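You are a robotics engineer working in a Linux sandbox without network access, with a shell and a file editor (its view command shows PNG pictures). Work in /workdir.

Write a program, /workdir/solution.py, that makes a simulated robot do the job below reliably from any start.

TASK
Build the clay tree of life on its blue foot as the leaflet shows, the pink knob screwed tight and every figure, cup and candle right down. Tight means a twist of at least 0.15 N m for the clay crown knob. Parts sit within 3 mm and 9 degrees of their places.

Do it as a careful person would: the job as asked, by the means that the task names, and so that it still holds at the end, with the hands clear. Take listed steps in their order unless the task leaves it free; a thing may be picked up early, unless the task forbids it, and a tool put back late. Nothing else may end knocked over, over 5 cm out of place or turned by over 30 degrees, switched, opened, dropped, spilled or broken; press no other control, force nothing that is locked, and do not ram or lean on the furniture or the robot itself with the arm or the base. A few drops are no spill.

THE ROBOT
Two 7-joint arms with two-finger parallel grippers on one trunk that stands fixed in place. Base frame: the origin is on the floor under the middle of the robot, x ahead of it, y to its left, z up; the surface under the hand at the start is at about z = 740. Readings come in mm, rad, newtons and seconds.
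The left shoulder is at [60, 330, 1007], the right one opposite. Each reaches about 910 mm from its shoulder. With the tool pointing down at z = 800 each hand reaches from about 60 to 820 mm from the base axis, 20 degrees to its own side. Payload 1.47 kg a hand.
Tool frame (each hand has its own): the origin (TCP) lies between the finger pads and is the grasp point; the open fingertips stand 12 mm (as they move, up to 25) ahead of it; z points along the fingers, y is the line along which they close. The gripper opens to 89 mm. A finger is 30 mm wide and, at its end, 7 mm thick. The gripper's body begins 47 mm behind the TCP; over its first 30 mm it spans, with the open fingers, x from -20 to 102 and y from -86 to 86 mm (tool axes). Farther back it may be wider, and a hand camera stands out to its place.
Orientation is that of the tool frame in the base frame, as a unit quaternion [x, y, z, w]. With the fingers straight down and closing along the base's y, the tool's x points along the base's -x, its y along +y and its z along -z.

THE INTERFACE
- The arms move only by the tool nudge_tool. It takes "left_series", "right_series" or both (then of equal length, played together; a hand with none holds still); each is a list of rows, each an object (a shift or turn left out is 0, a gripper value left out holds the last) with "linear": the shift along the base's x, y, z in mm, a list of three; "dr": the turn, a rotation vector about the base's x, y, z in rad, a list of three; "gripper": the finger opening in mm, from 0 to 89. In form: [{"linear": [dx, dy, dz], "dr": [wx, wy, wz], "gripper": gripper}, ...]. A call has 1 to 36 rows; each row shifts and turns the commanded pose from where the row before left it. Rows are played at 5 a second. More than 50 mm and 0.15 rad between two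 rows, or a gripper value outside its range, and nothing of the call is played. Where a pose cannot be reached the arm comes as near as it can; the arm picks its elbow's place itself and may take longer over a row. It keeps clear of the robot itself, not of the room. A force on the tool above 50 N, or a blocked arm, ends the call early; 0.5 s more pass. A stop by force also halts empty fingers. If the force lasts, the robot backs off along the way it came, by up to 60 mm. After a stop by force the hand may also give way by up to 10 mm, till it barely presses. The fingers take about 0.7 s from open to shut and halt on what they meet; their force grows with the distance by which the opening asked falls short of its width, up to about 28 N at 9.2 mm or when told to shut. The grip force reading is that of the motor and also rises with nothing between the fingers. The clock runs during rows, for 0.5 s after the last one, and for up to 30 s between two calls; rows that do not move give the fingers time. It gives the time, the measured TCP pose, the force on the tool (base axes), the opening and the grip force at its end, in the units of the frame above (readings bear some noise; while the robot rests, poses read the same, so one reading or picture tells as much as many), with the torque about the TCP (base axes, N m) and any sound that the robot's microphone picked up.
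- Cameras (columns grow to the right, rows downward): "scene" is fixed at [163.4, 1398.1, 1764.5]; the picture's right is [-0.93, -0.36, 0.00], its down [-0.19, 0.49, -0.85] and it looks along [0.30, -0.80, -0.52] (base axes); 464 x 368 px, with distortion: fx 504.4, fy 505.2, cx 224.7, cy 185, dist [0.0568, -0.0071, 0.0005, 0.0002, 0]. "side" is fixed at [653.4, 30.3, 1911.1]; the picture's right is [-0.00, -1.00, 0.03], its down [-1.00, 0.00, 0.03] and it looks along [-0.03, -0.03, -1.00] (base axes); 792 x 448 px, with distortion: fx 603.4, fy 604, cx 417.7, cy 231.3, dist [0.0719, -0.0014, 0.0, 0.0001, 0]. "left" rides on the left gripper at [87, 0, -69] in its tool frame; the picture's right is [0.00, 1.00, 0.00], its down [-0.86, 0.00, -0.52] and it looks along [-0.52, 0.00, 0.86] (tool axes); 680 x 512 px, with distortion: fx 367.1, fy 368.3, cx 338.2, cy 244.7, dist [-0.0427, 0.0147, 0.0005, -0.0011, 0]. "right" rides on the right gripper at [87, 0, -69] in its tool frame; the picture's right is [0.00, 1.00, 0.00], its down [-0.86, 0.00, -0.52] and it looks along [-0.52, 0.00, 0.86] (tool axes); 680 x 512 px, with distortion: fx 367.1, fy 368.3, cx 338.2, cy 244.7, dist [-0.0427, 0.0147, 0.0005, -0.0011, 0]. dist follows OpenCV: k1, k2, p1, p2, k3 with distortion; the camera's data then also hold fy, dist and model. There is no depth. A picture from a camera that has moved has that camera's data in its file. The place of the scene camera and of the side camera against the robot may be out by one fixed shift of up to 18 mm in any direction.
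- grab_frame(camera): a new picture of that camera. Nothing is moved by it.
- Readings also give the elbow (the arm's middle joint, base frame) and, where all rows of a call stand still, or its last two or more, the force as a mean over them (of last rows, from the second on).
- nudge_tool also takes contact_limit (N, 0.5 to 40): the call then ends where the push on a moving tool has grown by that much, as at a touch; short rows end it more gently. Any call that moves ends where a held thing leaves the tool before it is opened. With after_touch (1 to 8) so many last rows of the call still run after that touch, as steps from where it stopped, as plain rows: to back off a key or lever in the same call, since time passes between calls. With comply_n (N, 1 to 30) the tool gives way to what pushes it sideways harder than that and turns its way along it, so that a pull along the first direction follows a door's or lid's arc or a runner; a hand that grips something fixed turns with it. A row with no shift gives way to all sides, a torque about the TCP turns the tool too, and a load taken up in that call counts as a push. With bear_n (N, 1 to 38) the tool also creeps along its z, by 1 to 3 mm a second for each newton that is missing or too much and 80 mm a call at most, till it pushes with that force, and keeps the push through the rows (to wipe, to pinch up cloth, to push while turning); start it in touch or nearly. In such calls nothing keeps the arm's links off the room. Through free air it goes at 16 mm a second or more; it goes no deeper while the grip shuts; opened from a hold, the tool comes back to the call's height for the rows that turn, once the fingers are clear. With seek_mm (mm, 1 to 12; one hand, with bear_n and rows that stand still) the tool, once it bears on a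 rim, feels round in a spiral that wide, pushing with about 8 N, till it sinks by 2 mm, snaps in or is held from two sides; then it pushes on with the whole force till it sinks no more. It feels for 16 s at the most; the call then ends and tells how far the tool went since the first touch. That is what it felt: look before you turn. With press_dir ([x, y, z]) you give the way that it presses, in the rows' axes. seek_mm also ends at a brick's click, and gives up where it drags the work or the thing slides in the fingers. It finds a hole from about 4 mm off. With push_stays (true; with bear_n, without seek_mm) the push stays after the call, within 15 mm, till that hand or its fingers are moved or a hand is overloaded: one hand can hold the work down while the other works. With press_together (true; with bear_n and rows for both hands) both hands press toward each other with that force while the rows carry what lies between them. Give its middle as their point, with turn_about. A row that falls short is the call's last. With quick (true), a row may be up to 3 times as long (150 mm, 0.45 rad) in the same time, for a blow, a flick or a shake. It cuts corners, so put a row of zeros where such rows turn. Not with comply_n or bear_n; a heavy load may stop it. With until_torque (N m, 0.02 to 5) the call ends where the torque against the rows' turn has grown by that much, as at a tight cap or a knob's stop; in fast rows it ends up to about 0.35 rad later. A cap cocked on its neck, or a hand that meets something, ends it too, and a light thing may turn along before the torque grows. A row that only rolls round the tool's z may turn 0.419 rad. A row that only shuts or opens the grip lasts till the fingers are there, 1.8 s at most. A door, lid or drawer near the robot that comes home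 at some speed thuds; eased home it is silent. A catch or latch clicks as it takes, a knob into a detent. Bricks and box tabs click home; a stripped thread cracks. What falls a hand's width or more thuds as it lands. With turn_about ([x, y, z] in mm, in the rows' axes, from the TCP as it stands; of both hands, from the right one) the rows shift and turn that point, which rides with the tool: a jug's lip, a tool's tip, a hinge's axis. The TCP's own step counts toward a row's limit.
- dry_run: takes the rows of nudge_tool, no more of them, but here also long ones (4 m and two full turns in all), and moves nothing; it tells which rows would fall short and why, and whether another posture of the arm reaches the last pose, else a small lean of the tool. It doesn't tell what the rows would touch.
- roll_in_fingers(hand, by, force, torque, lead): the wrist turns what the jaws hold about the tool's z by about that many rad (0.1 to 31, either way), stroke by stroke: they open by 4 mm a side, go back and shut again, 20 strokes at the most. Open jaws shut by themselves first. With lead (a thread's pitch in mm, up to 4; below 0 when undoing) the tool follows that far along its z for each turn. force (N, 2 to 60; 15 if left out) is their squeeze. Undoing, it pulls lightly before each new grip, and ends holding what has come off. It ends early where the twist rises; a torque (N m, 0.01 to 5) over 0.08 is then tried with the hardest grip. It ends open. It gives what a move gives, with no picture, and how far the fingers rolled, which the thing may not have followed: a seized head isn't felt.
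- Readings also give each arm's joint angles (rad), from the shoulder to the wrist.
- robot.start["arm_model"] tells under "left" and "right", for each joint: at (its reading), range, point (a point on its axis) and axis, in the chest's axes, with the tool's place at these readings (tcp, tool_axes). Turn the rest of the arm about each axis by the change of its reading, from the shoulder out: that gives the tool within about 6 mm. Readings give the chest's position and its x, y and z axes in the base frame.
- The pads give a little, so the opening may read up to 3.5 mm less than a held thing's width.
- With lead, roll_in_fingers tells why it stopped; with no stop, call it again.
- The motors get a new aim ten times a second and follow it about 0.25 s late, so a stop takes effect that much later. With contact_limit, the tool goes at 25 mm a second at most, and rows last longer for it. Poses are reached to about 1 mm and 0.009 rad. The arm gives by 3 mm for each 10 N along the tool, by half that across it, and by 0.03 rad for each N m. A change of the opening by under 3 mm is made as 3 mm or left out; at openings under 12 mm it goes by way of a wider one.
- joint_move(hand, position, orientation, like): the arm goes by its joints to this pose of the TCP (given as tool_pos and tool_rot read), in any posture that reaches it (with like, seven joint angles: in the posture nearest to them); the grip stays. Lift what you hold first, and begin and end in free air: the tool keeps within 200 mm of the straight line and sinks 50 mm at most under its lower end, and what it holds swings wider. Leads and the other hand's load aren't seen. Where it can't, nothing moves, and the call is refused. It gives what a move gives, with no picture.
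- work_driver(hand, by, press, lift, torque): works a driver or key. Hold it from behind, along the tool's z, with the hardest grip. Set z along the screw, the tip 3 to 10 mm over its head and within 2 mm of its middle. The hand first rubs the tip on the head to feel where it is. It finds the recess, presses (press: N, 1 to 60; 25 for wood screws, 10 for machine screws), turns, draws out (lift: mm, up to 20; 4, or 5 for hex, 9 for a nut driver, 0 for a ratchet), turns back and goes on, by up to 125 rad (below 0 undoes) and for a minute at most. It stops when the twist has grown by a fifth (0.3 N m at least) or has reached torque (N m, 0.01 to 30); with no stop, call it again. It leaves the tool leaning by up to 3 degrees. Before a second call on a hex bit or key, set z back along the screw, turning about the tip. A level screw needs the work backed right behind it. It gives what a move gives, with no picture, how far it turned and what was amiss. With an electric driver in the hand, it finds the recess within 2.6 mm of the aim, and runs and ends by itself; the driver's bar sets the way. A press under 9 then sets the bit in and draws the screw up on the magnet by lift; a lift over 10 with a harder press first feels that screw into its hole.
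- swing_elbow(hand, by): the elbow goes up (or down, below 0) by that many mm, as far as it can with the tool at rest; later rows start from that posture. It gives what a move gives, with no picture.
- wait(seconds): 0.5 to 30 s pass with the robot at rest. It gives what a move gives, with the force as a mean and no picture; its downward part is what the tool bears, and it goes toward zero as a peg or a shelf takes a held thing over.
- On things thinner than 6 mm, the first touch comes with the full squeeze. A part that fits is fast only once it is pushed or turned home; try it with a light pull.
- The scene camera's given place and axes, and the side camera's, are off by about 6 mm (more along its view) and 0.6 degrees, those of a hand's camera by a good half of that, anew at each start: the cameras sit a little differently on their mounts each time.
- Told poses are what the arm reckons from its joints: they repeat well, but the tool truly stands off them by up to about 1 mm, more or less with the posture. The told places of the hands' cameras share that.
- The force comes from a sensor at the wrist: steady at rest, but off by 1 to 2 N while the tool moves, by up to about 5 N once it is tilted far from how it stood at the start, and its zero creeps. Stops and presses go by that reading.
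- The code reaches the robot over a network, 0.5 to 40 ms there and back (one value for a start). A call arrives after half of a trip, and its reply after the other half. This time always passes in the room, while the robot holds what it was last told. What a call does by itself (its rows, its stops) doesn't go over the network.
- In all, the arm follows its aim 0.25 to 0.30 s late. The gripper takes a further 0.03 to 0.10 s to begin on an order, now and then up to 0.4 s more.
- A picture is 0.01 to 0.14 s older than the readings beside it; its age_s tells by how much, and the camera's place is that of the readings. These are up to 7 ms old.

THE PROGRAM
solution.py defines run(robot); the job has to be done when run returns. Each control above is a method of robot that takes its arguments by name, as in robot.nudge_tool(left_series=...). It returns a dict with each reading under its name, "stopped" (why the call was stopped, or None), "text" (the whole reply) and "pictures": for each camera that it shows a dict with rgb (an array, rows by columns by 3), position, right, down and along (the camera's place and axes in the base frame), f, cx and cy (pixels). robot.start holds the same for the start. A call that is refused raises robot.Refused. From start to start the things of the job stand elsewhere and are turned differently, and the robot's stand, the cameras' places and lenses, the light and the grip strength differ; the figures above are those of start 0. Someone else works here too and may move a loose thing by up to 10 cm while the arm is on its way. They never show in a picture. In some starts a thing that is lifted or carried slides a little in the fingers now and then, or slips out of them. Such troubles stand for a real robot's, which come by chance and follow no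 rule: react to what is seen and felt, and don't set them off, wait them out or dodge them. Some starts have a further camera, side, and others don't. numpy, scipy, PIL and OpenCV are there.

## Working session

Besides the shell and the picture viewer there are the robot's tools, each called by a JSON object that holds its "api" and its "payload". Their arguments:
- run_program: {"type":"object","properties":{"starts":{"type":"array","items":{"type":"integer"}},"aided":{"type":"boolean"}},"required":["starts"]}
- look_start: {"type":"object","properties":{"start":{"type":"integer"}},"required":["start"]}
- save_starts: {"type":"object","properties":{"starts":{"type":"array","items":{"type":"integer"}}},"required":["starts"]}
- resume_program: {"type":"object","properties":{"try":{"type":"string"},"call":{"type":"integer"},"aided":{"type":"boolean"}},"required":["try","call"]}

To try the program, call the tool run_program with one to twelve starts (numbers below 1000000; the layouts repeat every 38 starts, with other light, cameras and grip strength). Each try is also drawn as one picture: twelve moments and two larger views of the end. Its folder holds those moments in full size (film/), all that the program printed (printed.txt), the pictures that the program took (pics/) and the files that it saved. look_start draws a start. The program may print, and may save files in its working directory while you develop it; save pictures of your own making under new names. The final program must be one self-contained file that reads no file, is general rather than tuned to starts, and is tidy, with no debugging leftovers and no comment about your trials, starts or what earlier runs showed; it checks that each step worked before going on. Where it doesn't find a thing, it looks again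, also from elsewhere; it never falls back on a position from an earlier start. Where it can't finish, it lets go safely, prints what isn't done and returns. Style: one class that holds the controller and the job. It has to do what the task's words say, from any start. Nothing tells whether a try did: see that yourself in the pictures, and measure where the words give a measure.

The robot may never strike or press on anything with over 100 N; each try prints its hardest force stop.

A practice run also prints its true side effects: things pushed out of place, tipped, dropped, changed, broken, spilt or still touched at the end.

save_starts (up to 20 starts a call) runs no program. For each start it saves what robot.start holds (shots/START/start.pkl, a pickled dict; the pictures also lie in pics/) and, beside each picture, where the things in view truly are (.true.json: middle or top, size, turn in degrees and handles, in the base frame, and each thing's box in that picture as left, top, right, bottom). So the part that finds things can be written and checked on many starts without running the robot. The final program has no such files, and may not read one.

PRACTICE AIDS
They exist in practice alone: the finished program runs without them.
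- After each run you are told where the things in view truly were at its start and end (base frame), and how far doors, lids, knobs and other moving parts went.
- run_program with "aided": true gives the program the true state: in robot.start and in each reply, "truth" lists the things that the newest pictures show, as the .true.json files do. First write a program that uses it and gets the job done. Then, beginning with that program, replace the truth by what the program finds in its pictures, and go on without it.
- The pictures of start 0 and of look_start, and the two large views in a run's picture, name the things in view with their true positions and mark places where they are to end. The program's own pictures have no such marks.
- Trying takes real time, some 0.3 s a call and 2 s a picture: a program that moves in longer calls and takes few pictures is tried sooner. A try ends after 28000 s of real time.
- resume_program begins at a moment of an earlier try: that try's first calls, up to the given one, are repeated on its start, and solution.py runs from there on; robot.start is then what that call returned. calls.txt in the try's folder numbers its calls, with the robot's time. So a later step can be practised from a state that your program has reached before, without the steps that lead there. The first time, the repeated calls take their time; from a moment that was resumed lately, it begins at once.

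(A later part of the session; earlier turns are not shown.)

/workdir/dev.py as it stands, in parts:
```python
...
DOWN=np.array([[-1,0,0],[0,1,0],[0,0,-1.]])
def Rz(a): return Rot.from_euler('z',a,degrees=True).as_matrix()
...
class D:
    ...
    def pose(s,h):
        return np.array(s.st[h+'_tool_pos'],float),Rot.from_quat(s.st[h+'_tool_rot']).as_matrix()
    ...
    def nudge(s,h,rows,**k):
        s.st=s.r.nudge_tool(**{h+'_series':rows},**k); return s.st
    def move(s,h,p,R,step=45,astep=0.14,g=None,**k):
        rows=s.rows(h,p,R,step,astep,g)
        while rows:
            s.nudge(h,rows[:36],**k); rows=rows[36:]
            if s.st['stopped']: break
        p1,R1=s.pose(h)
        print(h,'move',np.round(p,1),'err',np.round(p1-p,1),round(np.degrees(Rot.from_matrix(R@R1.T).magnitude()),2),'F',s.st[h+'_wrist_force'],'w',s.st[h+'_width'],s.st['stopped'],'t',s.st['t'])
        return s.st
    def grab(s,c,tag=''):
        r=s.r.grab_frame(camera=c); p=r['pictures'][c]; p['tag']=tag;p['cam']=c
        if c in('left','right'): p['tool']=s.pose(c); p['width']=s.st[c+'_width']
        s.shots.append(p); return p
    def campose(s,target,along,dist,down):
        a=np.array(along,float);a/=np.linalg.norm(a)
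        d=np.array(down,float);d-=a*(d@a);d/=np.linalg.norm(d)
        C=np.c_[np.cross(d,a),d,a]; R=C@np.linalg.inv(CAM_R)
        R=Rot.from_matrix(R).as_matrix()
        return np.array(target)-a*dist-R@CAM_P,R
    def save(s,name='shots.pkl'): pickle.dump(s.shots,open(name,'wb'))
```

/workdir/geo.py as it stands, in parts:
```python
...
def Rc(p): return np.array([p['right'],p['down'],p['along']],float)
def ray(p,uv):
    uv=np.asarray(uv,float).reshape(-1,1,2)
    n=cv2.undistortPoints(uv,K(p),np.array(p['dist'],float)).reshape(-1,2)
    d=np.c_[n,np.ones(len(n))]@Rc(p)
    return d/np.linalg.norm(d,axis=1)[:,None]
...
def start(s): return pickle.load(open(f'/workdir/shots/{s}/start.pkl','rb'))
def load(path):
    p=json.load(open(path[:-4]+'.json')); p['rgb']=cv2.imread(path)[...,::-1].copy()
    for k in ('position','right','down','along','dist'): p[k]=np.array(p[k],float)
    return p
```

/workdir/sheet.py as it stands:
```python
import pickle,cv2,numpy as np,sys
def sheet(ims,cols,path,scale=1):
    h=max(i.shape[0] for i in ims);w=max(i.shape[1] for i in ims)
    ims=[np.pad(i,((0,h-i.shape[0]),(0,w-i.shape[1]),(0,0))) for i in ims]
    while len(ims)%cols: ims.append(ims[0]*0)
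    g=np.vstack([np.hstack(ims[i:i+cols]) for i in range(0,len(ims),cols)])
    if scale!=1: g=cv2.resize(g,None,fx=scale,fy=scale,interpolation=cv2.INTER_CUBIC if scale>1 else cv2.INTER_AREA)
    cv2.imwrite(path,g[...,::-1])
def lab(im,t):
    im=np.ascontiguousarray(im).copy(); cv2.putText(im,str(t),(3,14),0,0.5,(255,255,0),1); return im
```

View /workdir/tmp/a.png

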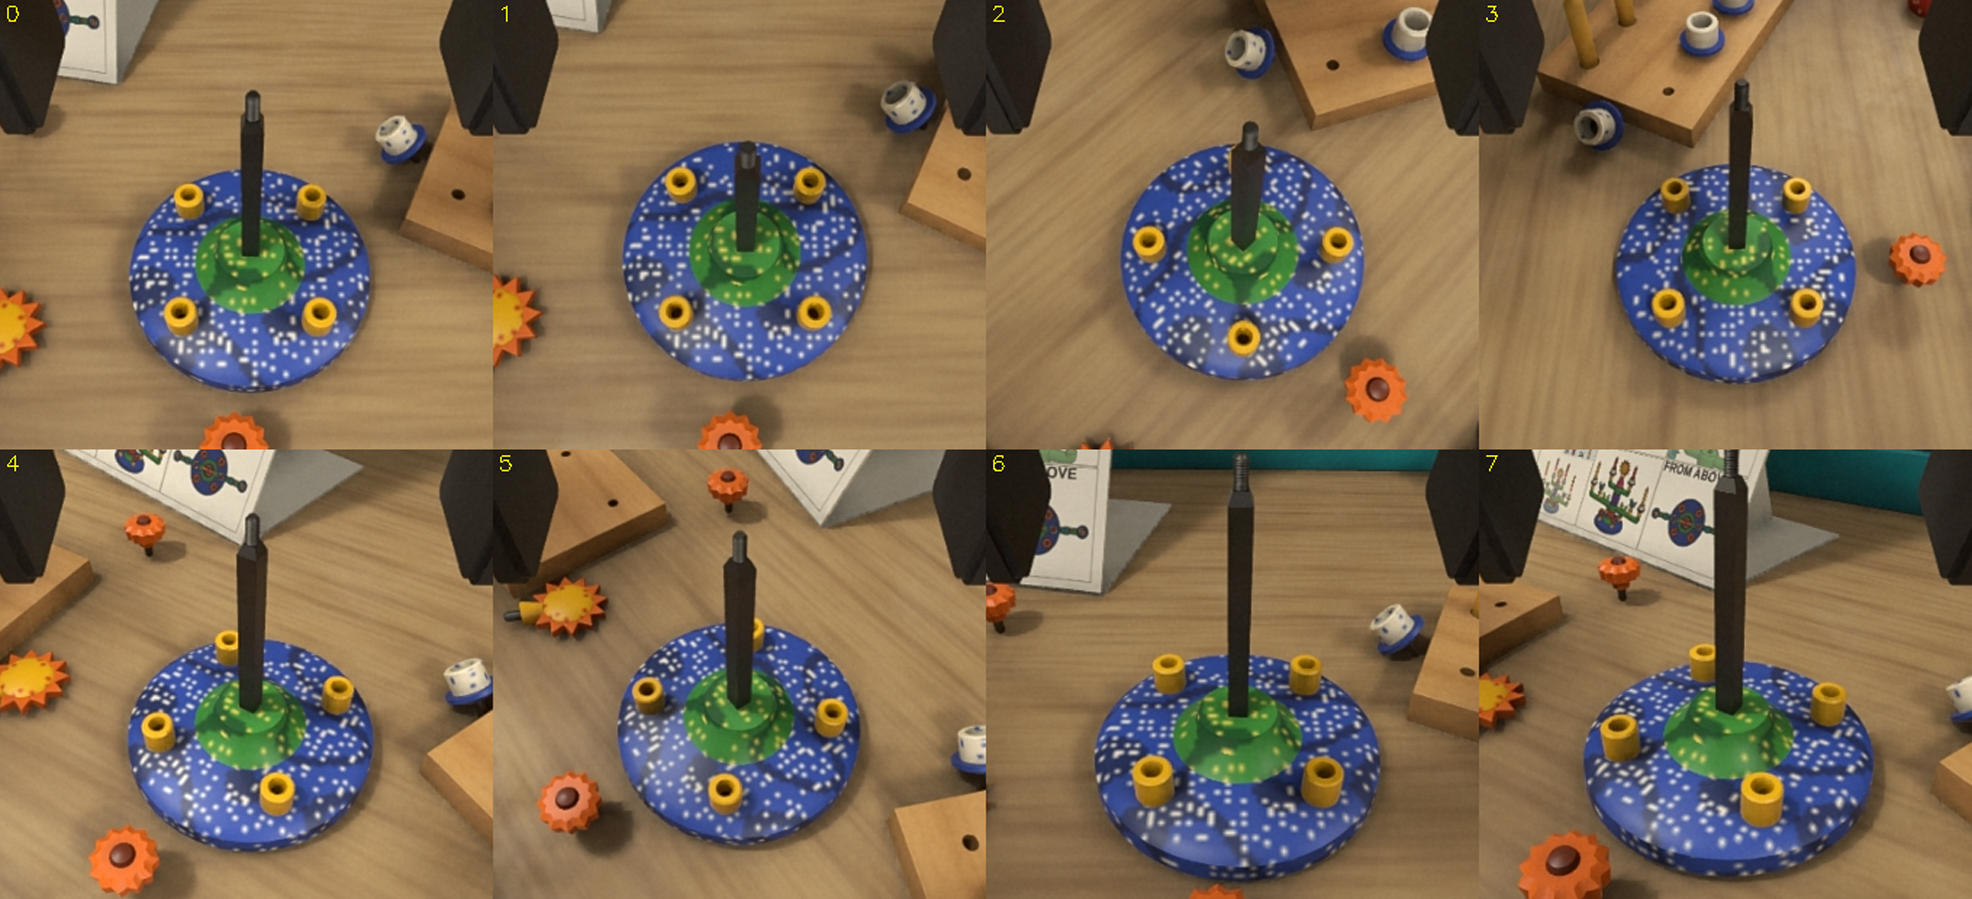

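```bash
cd /workdir; python3 -c "
from sheet import *
S=pickle.load(open('runs/004_start0/shots.pkl','rb'))
sheet([lab(S[i]['rgb'][::-1,::-1][170:370,100:580],i) for i in [8,9,10,11,12,13,14,15,36,37,38,39]],3,'tmp/a.png',1.35)
sheet([lab(S[i]['rgb'][::-1,::-1][160:370,200:480],i) for i in list(range(16,28))],4,'tmp/b.png',1.7)
sheet([lab(S[i]['rgb'][::-1,::-1][195:345,255:425],i) for i in [28,29,30,31,32,33,34,35,40,41,42,43,44,45,46,47,48,49,50,51]],4,'tmp/c.png',2.4)
"
```

```text
(no output)
```

View /workdir/tmp/a.png

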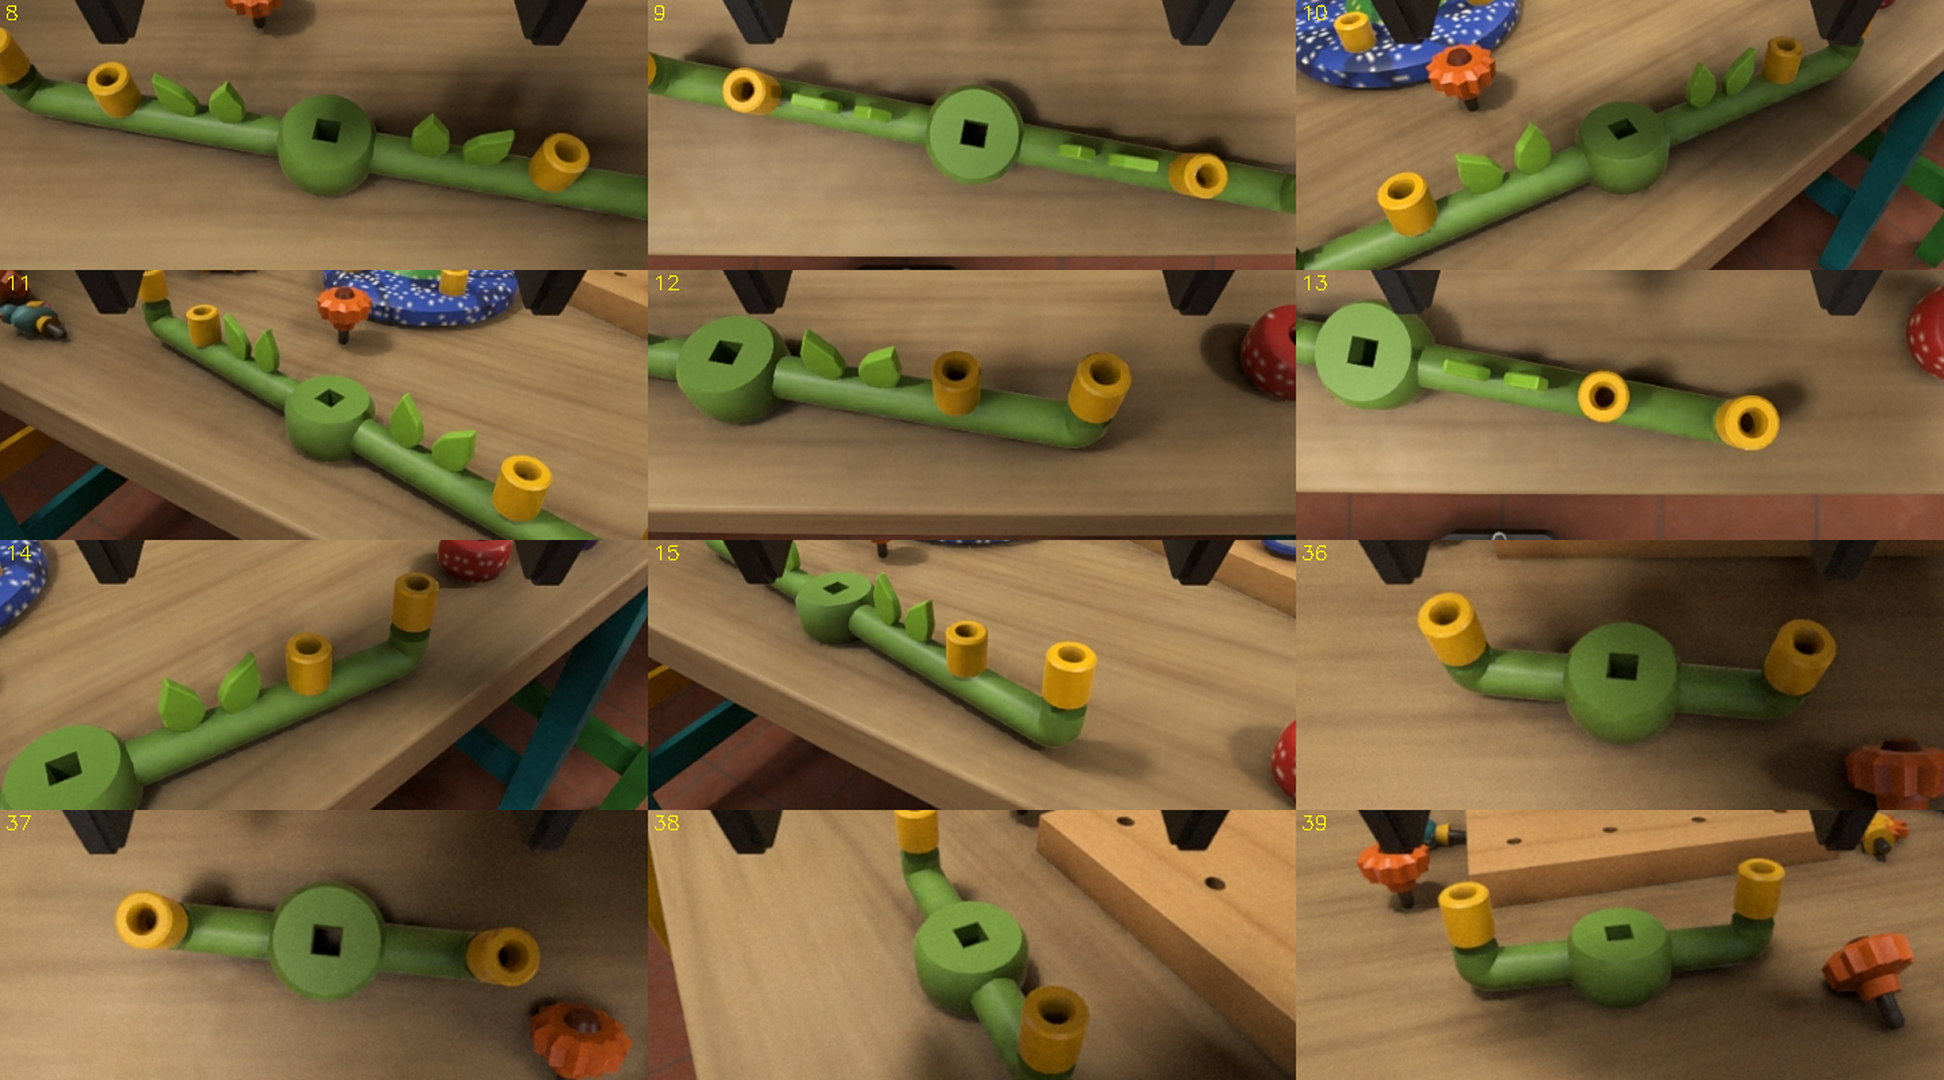

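View /workdir/tmp/b.png

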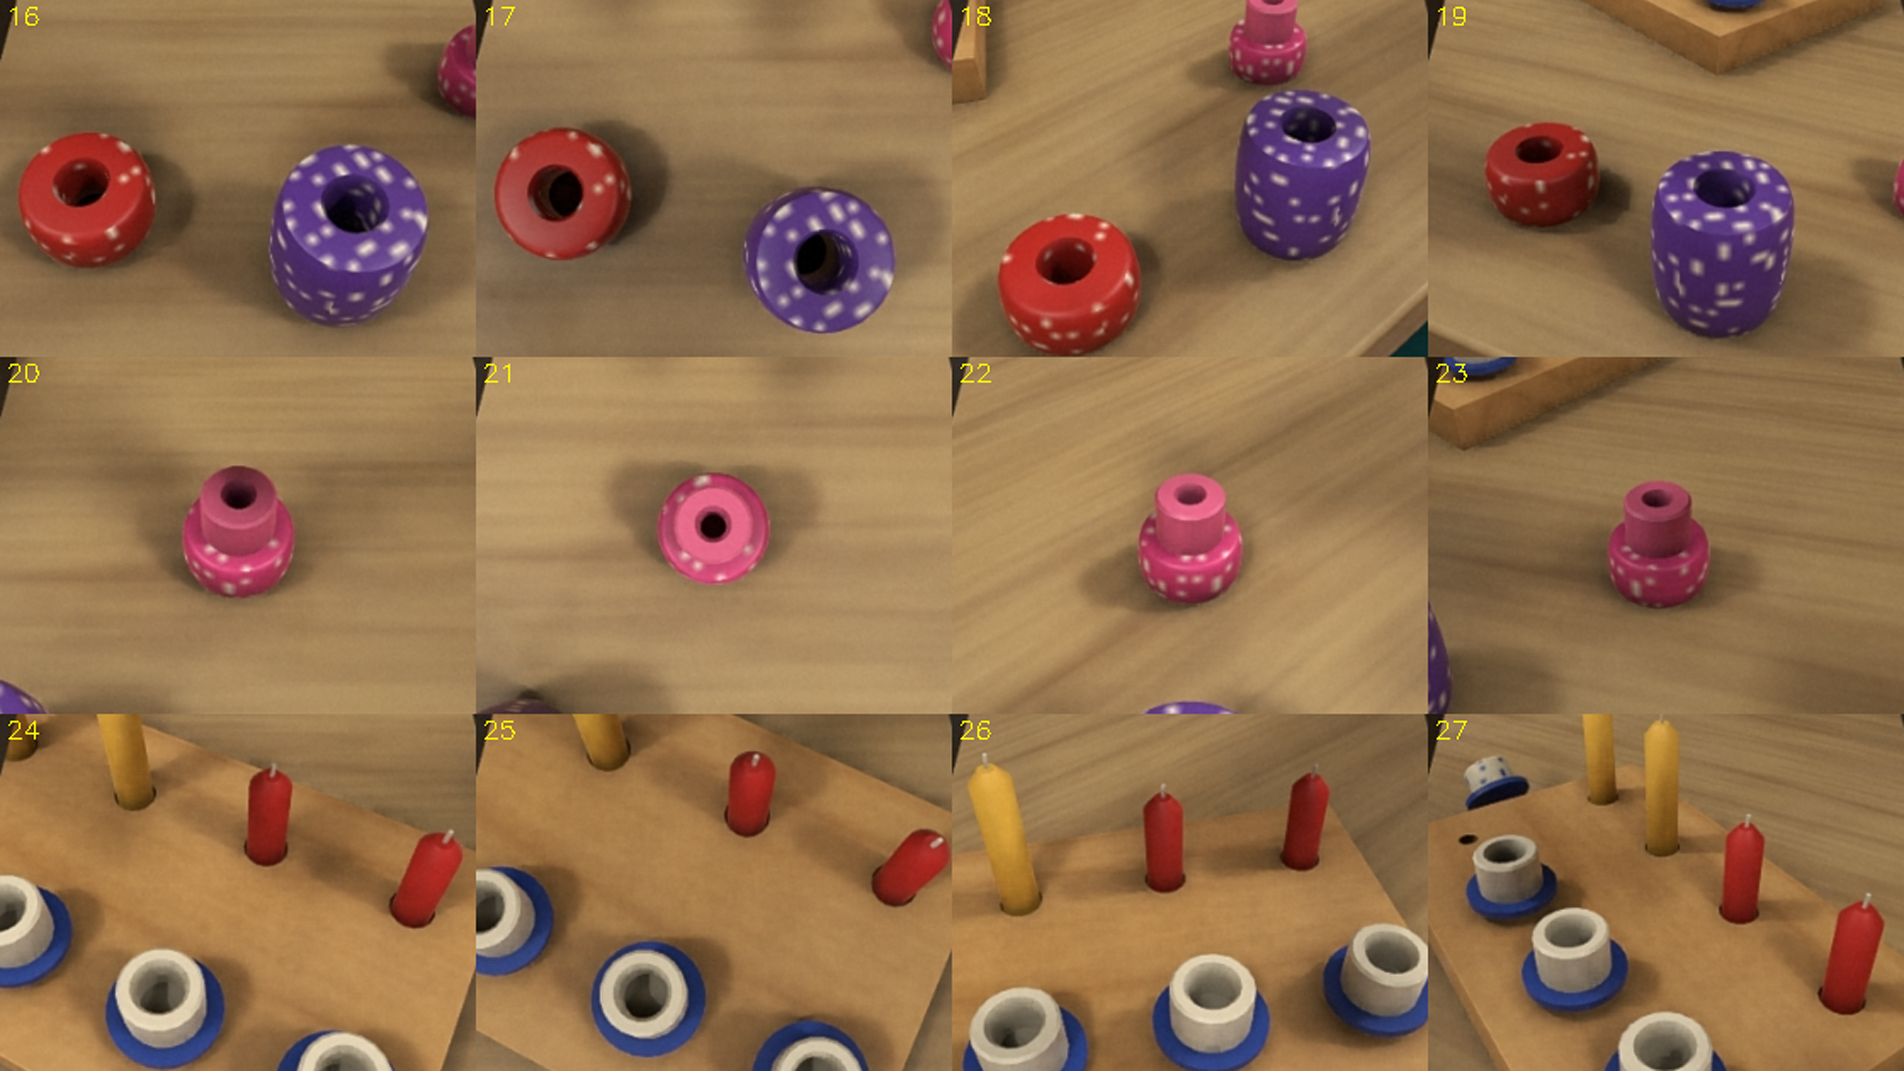

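View /workdir/tmp/c.png

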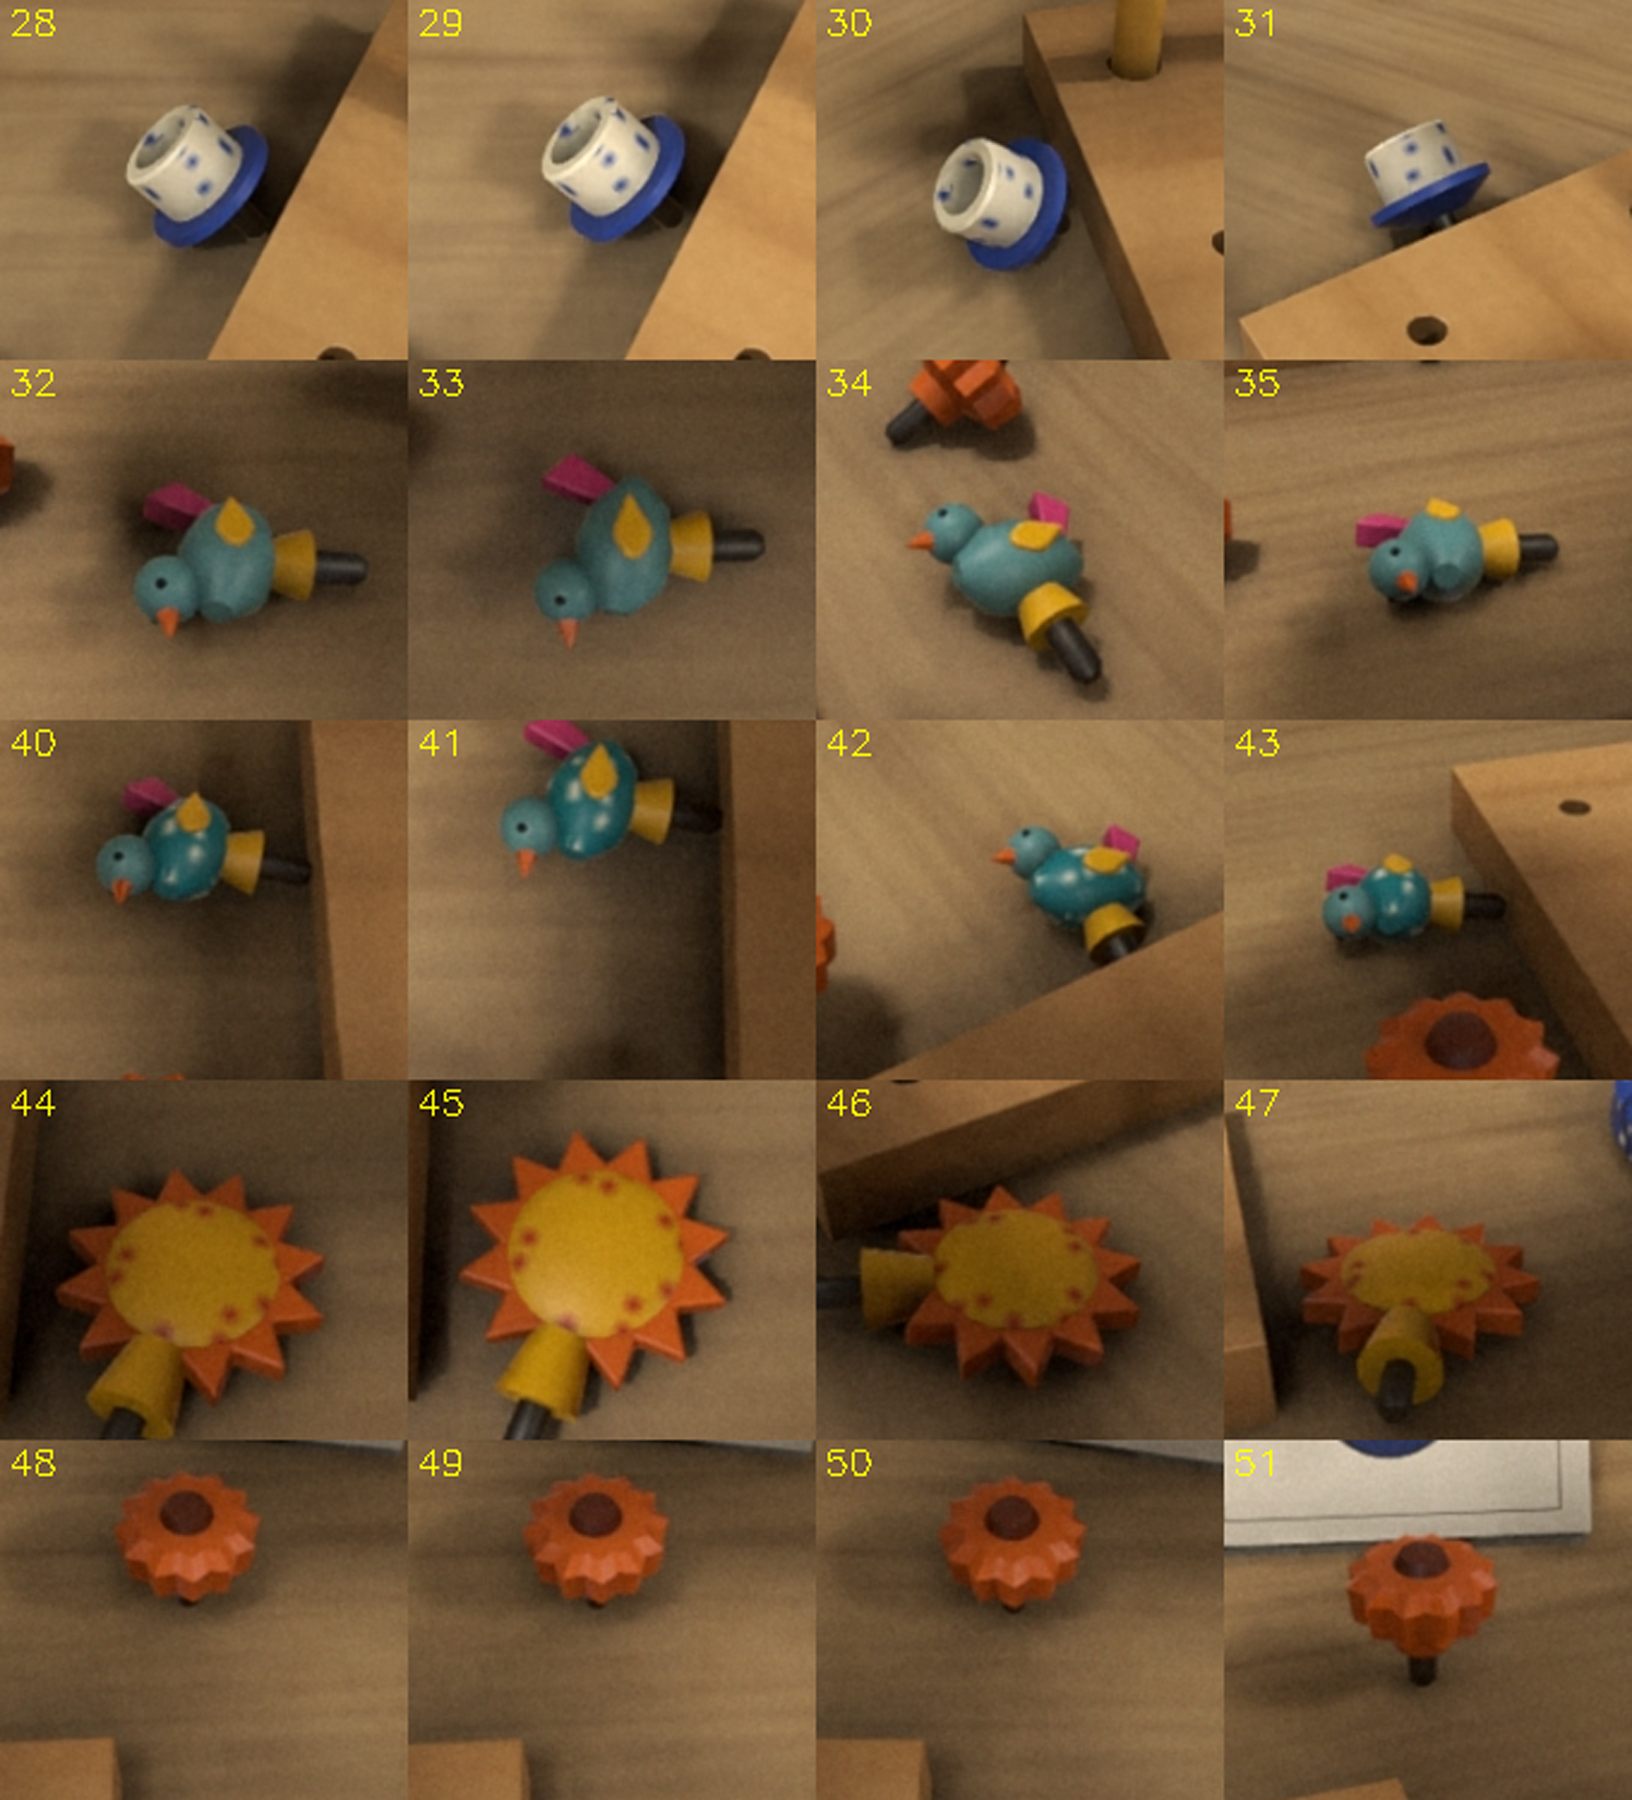

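```bash
cd /workdir; cat > ba.py <<'E'
# offline bundle adjustment of hand-eye from SIFT features
import numpy as np, cv2, pickle, sys
from geo import *
from scipy.optimize import least_squares
from scipy.sparse import lil_matrix
def tracks(S):
    sift=cv2.SIFT_create(contrastThreshold=0.012); F=[]
    for p in S:
        g=cv2.cvtColor(p['rgb'],cv2.COLOR_RGB2GRAY)
        m=(cv2.erode(cv2.GaussianBlur(g,(0,0),5),np.ones((15,15)))>0).astype(np.uint8); m[300:,:215]=0; m[300:,465:]=0
        if p.get('width',88)<80: m[300:]=0
        k,d=sift.detectAndCompute(g,m); uv=np.array([x.pt for x in k])-0.25
        F.append((uv,d,ray(p,uv)))
    M=[]
    for i in range(len(S)):
        for j in range(i+1,len(S)):
            b=S[j]['position']-S[i]['position']
            if np.linalg.norm(b)>330 or np.linalg.norm(b)<20: continue
            m=cv2.BFMatcher().knnMatch(F[i][1],F[j][1],k=2)
            a=np.array([(x.queryIdx,x.trainIdx) for x,y in m if x.distance<0.72*y.distance]).reshape(-1,2)
            if len(a)<5: continue
            r1=F[i][2][a[:,0]];r2=F[j][2][a[:,1]];n=np.cross(r1,r2);s=np.linalg.norm(n,axis=1)
            dist=abs(n@b)/s; t1=np.einsum('ij,ij->i',np.cross(b,r2),n)/s**2
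            X=S[i]['position']+r1*t1[:,None]
            ok=(dist<12)&(s>0.12)&(t1>60)&(t1<500)&(X[:,2]>720)
            for q in np.where(ok)[0]: M.append((i,j,*F[i][2][a[q,0]],*F[j][2][a[q,1]]))
    return np.array(M)
def corrected(p,x,e=np.zeros(6)):
    C=Rc(p).T; q=dict(p)
    C2=Rot.from_rotvec(e[3:]).as_matrix()@C@Rot.from_rotvec(x[3:]).as_matrix()
    q['position']=p['position']+C@x[:3]+e[:3]; q['right'],q['down'],q['along']=C2.T
    return q
def solve(S,M,per=True):
    I=M[:,0].astype(int);J=M[:,1].astype(int); n=len(S)
    C=np.array([Rc(p).T for p in S]); O=np.array([p['position'] for p in S]); H=np.array([p['cam']=='right' for p in S]).astype(int)
    l1=np.einsum('nji,nj->ni',C[I],M[:,2:5]);l2=np.einsum('nji,nj->ni',C[J],M[:,5:8])
    def res(x,full=False):
        he=x[:12].reshape(2,6)[H]; e=x[14:].reshape(n,6) if per else np.zeros((n,6))
        C2=Rot.from_rotvec(e[:,3:]/200).as_matrix()@C@Rot.from_rotvec(he[:,3:]/200).as_matrix(); O2=O+np.einsum('nij,nj->ni',C,he[:,:3])+e[:,:3]
        a=l1.copy();b=l2.copy(); a[:,2]*=1+x[12+H[I]]/300; b[:,2]*=1+x[12+H[J]]/300
        r1=np.einsum('nij,nj->ni',C2[I],a);r2=np.einsum('nij,nj->ni',C2[J],b);bb=O2[J]-O2[I]
        nn=np.cross(r1,r2);s=np.linalg.norm(nn,axis=1)
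        t1=np.einsum('ij,ij->i',np.cross(bb,r2),nn)/s**2;t2=np.einsum('ij,ij->i',np.cross(bb,r1),nn)/s**2
        r=np.einsum('ij,ij->i',nn,bb)/s/np.hypot(t1,t2)*367
        if full: return r,O2[I]+r1*t1[:,None]
        return r
    x=np.zeros(14+(6*n if per else 0)); pr=np.r_[np.tile([3,3,3,1.5,1.5,1.5],2),FP,FP,np.tile([.4,.4,.4,.2,.2,.2],n) if per else []]
    for it,c in enumerate([8,4,2,1,.7,.5,.5,.5]):
        r=res(x); Jm=np.array([(res(x+1e-3*v)-r)/1e-3 for v in np.eye(len(x))]).T
        w=1/(1+(r/c)**2)**2/0.5**2
        Hh=Jm.T@(Jm*w[:,None])+np.diag(1/pr**2); x=x-np.linalg.solve(Hh,Jm.T@(w*r)+x/pr**2)
    r,X=res(x,True); sd=np.sqrt(np.diag(np.linalg.inv(Hh)))
    print('n',len(r),'mad',np.median(abs(r))); print(x[:12].reshape(2,6).round(2),x[12:14].round(2)); print(sd[:14].round(2))
    g=(abs(r)<.5)&(abs(X[:,2]-740)<4); print('table z',np.median(X[g,2]),g.sum())
    if per: print('per',x[14:].reshape(n,6).std(0).round(2))
    sc=np.array([1,1,1,1/200,1/200,1/200])
    return [corrected(p,x[:12].reshape(2,6)[H[i]]*sc,x[14:].reshape(n,6)[i]*sc if per else np.zeros(6)) for i,p in enumerate(S)],x
FP=1e-3
if __name__=='__main__':
    S=pickle.load(open(sys.argv[1]+'/shots.pkl','rb')); M=tracks(S)
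    print([int(((M[:,0]==i)|(M[:,1]==i)).sum()) for i in range(len(S))])
    FP=3; solve(S,M,False); FP=1e-3; S2,x=solve(S,M,False); S3,x=solve(S,M,True)
    pickle.dump(S3,open(sys.argv[1]+'/ba.pkl','wb'))
E
time python3 ba.py runs/004_start0
python3 -c "
import pickle,numpy as np
from geo import *
S=pickle.load(open('runs/004_start0/shots.pkl','rb'))
for i in (0,5,20,35,45):
    p=S[i];t,R=p['tool']; print(R.T@(p['position']-t), (Rc(p)@R).round(4).ravel())
for s in (0,1,2,3):
    d=start(s)
    for h in ('left','right'):
        p=d['pictures'][h]; R=Rot.from_quat(d[h+'_tool_rot']).as_matrix(); print(p['f'],p['fy'],p['cx'],p['cy'],p['dist'],(R.T@(p['position']-d[h+'_tool_pos'])).round(1))
"
```

```text
[2048, 1970, 1803, 1066, 1916, 1684, 1310, 1077, 483, 610, 118, 199, 251, 36, 148, 179, 183, 109, 97, 138, 112, 60, 135, 82, 115, 105, 116, 116, 604, 604, 634, 303, 66, 9, 99, 46, 42, 17, 34, 45, 46, 25, 26, 32, 363, 419, 249, 261, 283, 298, 297, 568]
n 10818 mad 0.2975164657914683
[[-0.81  0.74 -4.3   0.5  -0.18  1.65]
 [ 1.99  1.45 -6.63 -0.76 -0.7  -0.84]] [2.56 0.86]
[0.11 0.13 0.29 0.13 0.09 0.06 0.05 0.06 0.12 0.04 0.03 0.02 0.49 0.16]
table z 740.1840133764617 265
n 10818 mad 0.3008194107144664
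[[-0.47  1.1  -2.94  0.9  -0.44  1.62]
 [ 1.92  1.42 -6.   -0.78 -0.67 -0.84]] [0. 0.]
[0.1  0.11 0.08 0.1  0.08 0.07 0.05 0.06 0.04 0.04 0.03 0.02 0.   0.  ]
table z 740.2313105502769 267
n 10818 mad 0.08596555782718096
[[-0.76  1.07 -3.31  1.08 -0.12  1.4 ]
 [ 1.32  0.9  -5.54 -0.98 -0.26 -0.98]] [-0.  0.]
[0.27 0.31 0.27 0.18 0.19 0.13 0.19 0.24 0.24 0.11 0.1  0.09 0.   0.  ]
table z 739.8061852469931 295
per [0.14 0.17 0.15 0.05 0.05 0.07]
[ 87.24841628  -0.13710407 -68.20406923] [-1.30e-03  1.00e+00 -1.00e-03 -8.56e-01 -1.70e-03 -5.17e-01 -5.17e-01
  1.00e-04  8.56e-01]
[ 8.70745834e+01  5.62707516e-02 -6.82618031e+01] [-2.000e-03  1.000e+00 -9.000e-04 -8.551e-01 -2.200e-03 -5.186e-01
 -5.185e-01 -3.000e-04  8.551e-01]
[ 86.93625738  -0.38429849 -68.32597944] [-8.000e-04  1.000e+00 -1.600e-03 -8.563e-01 -1.500e-03 -5.166e-01
 -5.165e-01  1.000e-03  8.563e-01]
[ 86.54854971   0.37892498 -69.73768679] [-9.000e-04  1.000e+00 -0.000e+00 -8.558e-01 -8.000e-04 -5.172e-01
 -5.171e-01 -4.000e-04  8.559e-01]
[ 86.28240301   0.71174225 -69.66620668] [ 0.0021  1.     -0.0014 -0.856   0.0011 -0.517  -0.517   0.0022  0.856 ]
367.1 368.3 338.2 244.7 [-0.0427  0.0147  0.0005 -0.0011  0.    ] [ 86.6   0.2 -69.3]
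367.1 368.3 338.2 244.7 [-0.0427  0.0147  0.0005 -0.0011  0.    ] [ 87.2  -0.4 -68.4]
367.1 368.3 338.2 244.7 [-0.0427  0.0147  0.0005 -0.0011  0.    ] [ 86.7   0.6 -69.3]
367.1 368.3 338.2 244.7 [-0.0427  0.0147  0.0005 -0.0011  0.    ] [ 87.3  -0.2 -68.4]
367.1 368.3 338.2 244.7 [-0.0427  0.0147  0.0005 -0.0011  0.    ] [ 87.1   0.5 -69.8]
367.1 368.3 338.2 244.7 [-0.0427  0.0147  0.0005 -0.0011  0.    ] [ 87.1  -0.1 -68.2]
367.1 368.3 338.2 244.7 [-0.0427  0.0147  0.0005 -0.0011  0.    ] [ 86.6   0.5 -69.7]
367.1 368.3 338.2 244.7 [-0.0427  0.0147  0.0005 -0.0011  0.    ] [ 87.   -0.2 -68.2]
real	0m14.990s
user	0m22.201s
sys	0m0.807s
```

```bash
cd /workdir; cat > kin.py <<'E'
import numpy as np
from scipy.spatial.transform import Rotation as Rot
class Arm:
    def __init__(s,start,h):
        m=start['arm_model'][h]; C=np.array(start['chest axes']).T; c=np.array(start['chest position'])
        s.q0=np.array(m['at']); s.lo,s.hi=np.array(m['range']).T
        s.pt=np.array(m['point'])@C.T+c; s.ax=np.array(m['axis'])@C.T; s.ax/=np.linalg.norm(s.ax,axis=1)[:,None]
        s.p0=C@np.array(m['tcp'])+c; s.R0=Rot.from_matrix(C@np.array(m['tool_axes']).T).as_matrix()
    def fk(s,q):
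        R=np.eye(3);t=np.zeros(3);P=[];A=[]
        Q=Rot.from_rotvec(s.ax*(np.array(q)-s.q0)[:,None]).as_matrix()
        for i in range(7):
            P.append(R@s.pt[i]+t);A.append(R@s.ax[i])
            t=R@(s.pt[i]-Q[i]@s.pt[i])+t; R=R@Q[i]
        return R@s.p0+t,R@s.R0,np.array(P),np.array(A)
    def ik(s,p,R,q,n=60):
        q=np.array(q,float)
        for _ in range(n):
            p1,R1,P,A=s.fk(q); e=np.r_[(p-p1)/300,Rot.from_matrix(R@R1.T).as_rotvec()]
            if np.linalg.norm(e)<1e-4: break
            J=np.r_[np.cross(A,p1-P).T/300,A.T]
            dq=J.T@np.linalg.solve(J@J.T+1e-3*np.eye(6),e); dq*=min(1,0.4/abs(dq).max())
            q=np.clip(q+dq,s.lo+.03,s.hi-.03)
        return q,np.linalg.norm(e)
E
cat > solution.py <<'E'
import sys; sys.path.insert(0,'/workdir')
from dev import *
from kin import Arm
def run(robot):
    d=D(robot); A={h:Arm(robot.start,h) for h in('left','right')}
    def jm(h,p,R,seed=None):
        q,e=A[h].ik(np.array(p,float),R,d.st[h+'_joint angles'] if seed is None else seed)
        t=d.st['t']
        try: d.st=robot.joint_move(hand=h,position=list(map(float,p)),orientation=list(Rot.from_matrix(R).as_quat()),like=list(map(float,q)))
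        except robot.Refused as x: print('refused',x); return
        p1,R1=d.pose(h); p2,R2,_,_=A[h].fk(d.st[h+'_joint angles'])
        print(h,'e',round(e,4),q.round(2),np.round(d.st[h+'_joint angles'],2),'err',(p1-p).round(1),'fk',(p2-p1).round(1),'dt',d.st['t']-t,d.st['stopped'])
    print(time.time())
    for i in range(4):
        d.st=robot.wait(seconds=0.5); p=d.grab('left','still'); print(d.st['left_tool_pos'],d.st['left_tool_rot'],p['position'],p['along'],d.st['left_width'])
    print(time.time())
    jm('right',[450,-420,1050],DOWN)
    print(d.st['text'])
    jm('left',[480,0,1000],DOWN)
    # right camera looks at left gripper from -y
    p,R=d.campose([480,0,1070],[0,1,-0.1],330,[0,0,1]); jm('right',p,R)
    print(robot.dry_run(left_series=[{'dr':[0,0,-3.0]}])['text'])
    for yaw in (0,90):
        d.move('left',[480,0,1000],Rz(yaw)@DOWN)
        for g in (89,60,35,20,6,0):
            d.nudge('left',[{'gripper':g}]); print(g,d.st['left_width'],d.st['left_gripper_force'],d.st['t']); d.grab('right',f'y{yaw}g{g}'); d.shots[-1]['other']=(d.pose('left'),d.st['left_width'])
            if yaw==0: d.grab('left',f'own{g}')
    d.move('left',[480,0,1000],Rz(180)@DOWN,g=89); d.grab('right','y180'); d.shots[-1]['other']=(d.pose('left'),d.st['left_width'])
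    jm('right',[450,-420,1050],DOWN)
    jm('left',[480,100,1050],Rz(-60)@DOWN,[0.48,-0.089,0.045,1.944,0.003,1.286,2.6])
    jm('left',[480,100,1050],DOWN,robot.start['left_joint angles'])
    for i in range(3):
        d.nudge('left',[{'linear':[0,0,0]}]); print(d.st['left_tool_pos'],d.st['t'])
    for i in range(6):
        d.nudge('left',[{'linear':[0.4,0,0]}]); print(d.st['left_tool_pos'],d.st['t'])
    d.save()
E
```

```text
(no output)
```

{"api": "run_program", "payload": {"starts": [0]}}

```text
start 0: the program ran to its end; ended at 51 s after 58 calls; force stops 0; side effects: none; picture: runs/005_start0/film.png
truly, at the start (base frame, mm): short trunk bead middle [469.0, -371.0, 751.0], turned 129.0 degrees; wide clay bough middle [458.0, -130.0, 765.0], turned -101.0 degrees; tall trunk bead middle [450.0, -448.0, 762.0], turned -148.0 degrees; narrow clay bough middle [507.0, 252.0, 764.0], turned -96.0 degrees; clay marigold middle [770.0, 72.0, 759.0], turned 63.0 degrees; clay candle cup middle [749.0, -212.0, 754.0], turned 79.0 degrees; long candle middle [764.0, -271.0, 783.0], turned -116.0 degrees; clay marigold middle [541.0, -92.0, 759.0], turned 0.0 degrees; clay candle cup middle [675.0, -289.0, 767.0], turned -116.0 degrees; long candle middle [739.0, -321.0, 783.0], turned -116.0 degrees; clay marigold middle [463.0, 159.0, 751.0], turned -104.0 degrees; clay candle cup middle [650.0, -339.0, 767.0], turned -116.0 degrees; short candle middle [715.0, -371.0, 773.0], turned -116.0 degrees; clay marigold middle [595.0, 345.0, 759.0], turned -107.0 degrees; clay candle cup middle [625.0, -389.0, 767.0], turned -116.0 degrees; short candle middle [690.0, -421.0, 773.0], turned -116.0 degrees
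truly, at the end (base frame, mm): short trunk bead middle [469.0, -371.0, 751.0], turned 129.0 degrees; wide clay bough middle [458.0, -130.0, 765.0], turned -101.0 degrees; tall trunk bead middle [450.0, -448.0, 762.0], turned -148.0 degrees; narrow clay bough middle [507.0, 252.0, 764.0], turned -96.0 degrees; clay marigold middle [770.0, 72.0, 759.0], turned 63.0 degrees; clay candle cup middle [749.0, -212.0, 754.0], turned 79.0 degrees; long candle middle [764.0, -271.0, 783.0], turned -116.0 degrees; clay marigold middle [541.0, -92.0, 759.0], turned 0.0 degrees; clay candle cup middle [675.0, -289.0, 767.0], turned -116.0 degrees; long candle middle [739.0, -321.0, 783.0], turned -116.0 degrees; clay marigold middle [463.0, 159.0, 751.0], turned -104.0 degrees; clay candle cup middle [650.0, -339.0, 767.0], turned -116.0 degrees; short candle middle [715.0, -371.0, 773.0], turned -116.0 degrees; clay marigold middle [595.0, 345.0, 759.0], turned -107.0 degrees; clay candle cup middle [625.0, -389.0, 767.0], turned -116.0 degrees; short candle middle [690.0, -421.0, 773.0], turned -116.0 degrees
 -0.78 -1.04  2.04 -0.65  1.57 -2.79] err [-0.1  0.1 -0.3] fk [ 0.1  0.4 -0.4] dt 2.0 None
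t: 6.2
left_tool_pos: [451.3, 102.4, 1035.0]
left_tool_rot: [0.0, 1.0, 0.0, 0.0]
left_wrist_force: [-0.2, 0.0, 0.4]
left_torque: [0.0, -0.04, 0.0]
left_width: 88.7
left_gripper_force: 0.1
left_joint angles: [0.48, -0.089, 0.045, 1.944, 0.003, 1.286, -2.618]
left_elbow: [82.1, 315.9, 1303.1]
right_tool_pos: [449.9, -419.9, 1049.7]
right_tool_rot: [0.0, 1.0, 0.0, 0.0]
right_wrist_force: [0.2, 0.0, 0.0]
right_torque: [0.01, 0.04, 0.0]
right_width: 88.7
right_gripper_force: 0.1
right_joint angles: [1.234, -0.777, -1.038, 2.035, -0.649, 1.569, -2.789]
right_elbow: [40.9, -521.0, 1235.1]
chest position: [0.0, 0.1, 1006.9]
chest axes: [[1.0, 0.0, 0.0], [0.0, 1.0, 0.0], [0.0, 0.0, 1.0]]
left e 0.0 [ 0.55  0.2   0.13  1.7  -0.03  1.24 -2.46] [ 0.55  0.2   0.13  1.7  -0.03  1.24 -2.46] err [-0.2 -0.2 -0.1] fk [ 0.1 -0.2 -0.4] dt 1.2000000000000002 None
right e 0.3318 [ 3.02 -1.99  0.26  1.92 -1.54  2.44 -3.02] [ 1.31  0.71 -2.02  1.91  1.37  2.21  1.01] err [ 0.1 -0.   0.3] fk [ 0.   0.4 -0.2] dt 5.799999999999999 None
left hand would fall short: row 1 (row 1: joint 7 at its end (1 is at the shoulder); short by 1.0 mm and 1.641 rad; another posture of the arm reaches the last pose)
left move [ 480    0 1000] err [-0.2 -0.2  0. ] 0.0 F [-0.1, -0.1, 0.2] w 88.7 None t 14.0
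89 88.7 0.1 14.7
60 60.0 0.0 15.8
35 34.9 0.0 17.0
20 20.1 0.0 18.0
6 6.0 0.2 19.0
0 0.0 21.8 20.0
left move [ 480    0 1000] err [-1.3  0.  -0.1] 0.23 F [-0.1, 0.2, 0.2] w 0.0 None t 23.0
89 88.7 0.0 24.4
60 59.7 0.1 25.6
35 34.9 0.1 26.6
20 19.6 0.0 27.6
6 5.3 0.1 28.6
0 0.0 20.0 29.6
left move [ 480    0 1000] err [ 0.4  0.1 -0.2] 0.2 F [-0.1, 0.1, 0.3] w 88.7 None t 32.6
right e 0.0 [ 1.07  1.27 -2.19  1.97  1.01  1.98  2.03] [ 1.09  1.24 -2.18  1.97  0.99  1.95  2.04] err [ 0.  -0.2  0.4] fk [-0.1 -0.2 -0. ] dt 1.8999999999999986 None
left e 0.0 [ 0.47 -0.    0.03  1.81  0.    1.34  2.6 ] [ 0.69 -0.01 -0.19  1.81  0.    1.33  2.6 ] err [-0.3  0.2  0.1] fk [ 0.1  0.1 -0.6] dt 2.8999999999999986 None
left e 0.0 [ 0.47 -0.    0.03  1.81  0.    1.34 -2.64] [ 0.6  -0.   -0.1   1.81 -0.    1.34 -2.64] err [-0.1 -0.3 -0.5] fk [ 0.4  0.2 -0.3] dt 6.600000000000001 None
[479.9, 99.8, 1049.5] 44.8
[479.9, 99.8, 1049.5] 45.5
[479.9, 99.7, 1049.5] 46.3
[479.9, 99.8, 1049.5] 47.1
[481.0, 100.2, 1049.6] 47.8
[480.9, 100.1, 1049.6] 48.6
[481.9, 100.7, 1049.8] 49.4
[481.7, 100.3, 1049.8] 50.1
[481.7, 100.3, 1049.9] 50.9
```

```bash
cd /workdir; head -7 runs/005_start0/printed.txt | cut -c1-300; python3 -c "
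from sheet import *
S=pickle.load(open('runs/005_start0/shots.pkl','rb'))
T={s['tag']:s for s in S}
sheet([lab(T[t]['rgb'][::-1,::-1][40:460,150:530],t) for t in ['y0g89','y0g0','y90g89','y90g35','y90g0','y180']],3,'tmp/a.png',1.5)
sheet([lab(np.uint8(255*(T[t]['rgb'][256:]/255)**0.55),t) for t in ['own89','own60','own35','own20','own6','own0']],2,'tmp/b.png',1.2)
"
```

```text
1798849759.97085
[451.2, 102.8, 1035.0] [0.0, 1.0, 0.0, 0.0] [ 364.6  103.  1104.3] [ 5.172e-01  8.000e-04 -8.559e-01] 88.7
[451.2, 102.8, 1035.0] [0.0, 1.0, 0.0, 0.0] [ 364.6  103.  1104.3] [ 0.5172  0.0009 -0.8559] 88.7
[451.2, 102.8, 1035.0] [0.0, 1.0, 0.0, 0.0] [ 364.6  103.  1104.3] [ 0.5171  0.0009 -0.8559] 88.7
[451.2, 102.8, 1035.0] [0.0, 1.0, 0.0, 0.0] [ 364.6  103.  1104.3] [ 5.171e-01  8.000e-04 -8.559e-01] 88.7
1798849764.7525284
right e 0.0 [ 1.25 -0.8  -1.04  2.03 -0.67  1.59 -2.77] [ 1.23 -0.78 -1.04  2.04 -0.65  1.57 -2.79] err [-0.1  0.1 -0.3] fk [ 0.1  0.4 -0.4] dt 2.0 None
```

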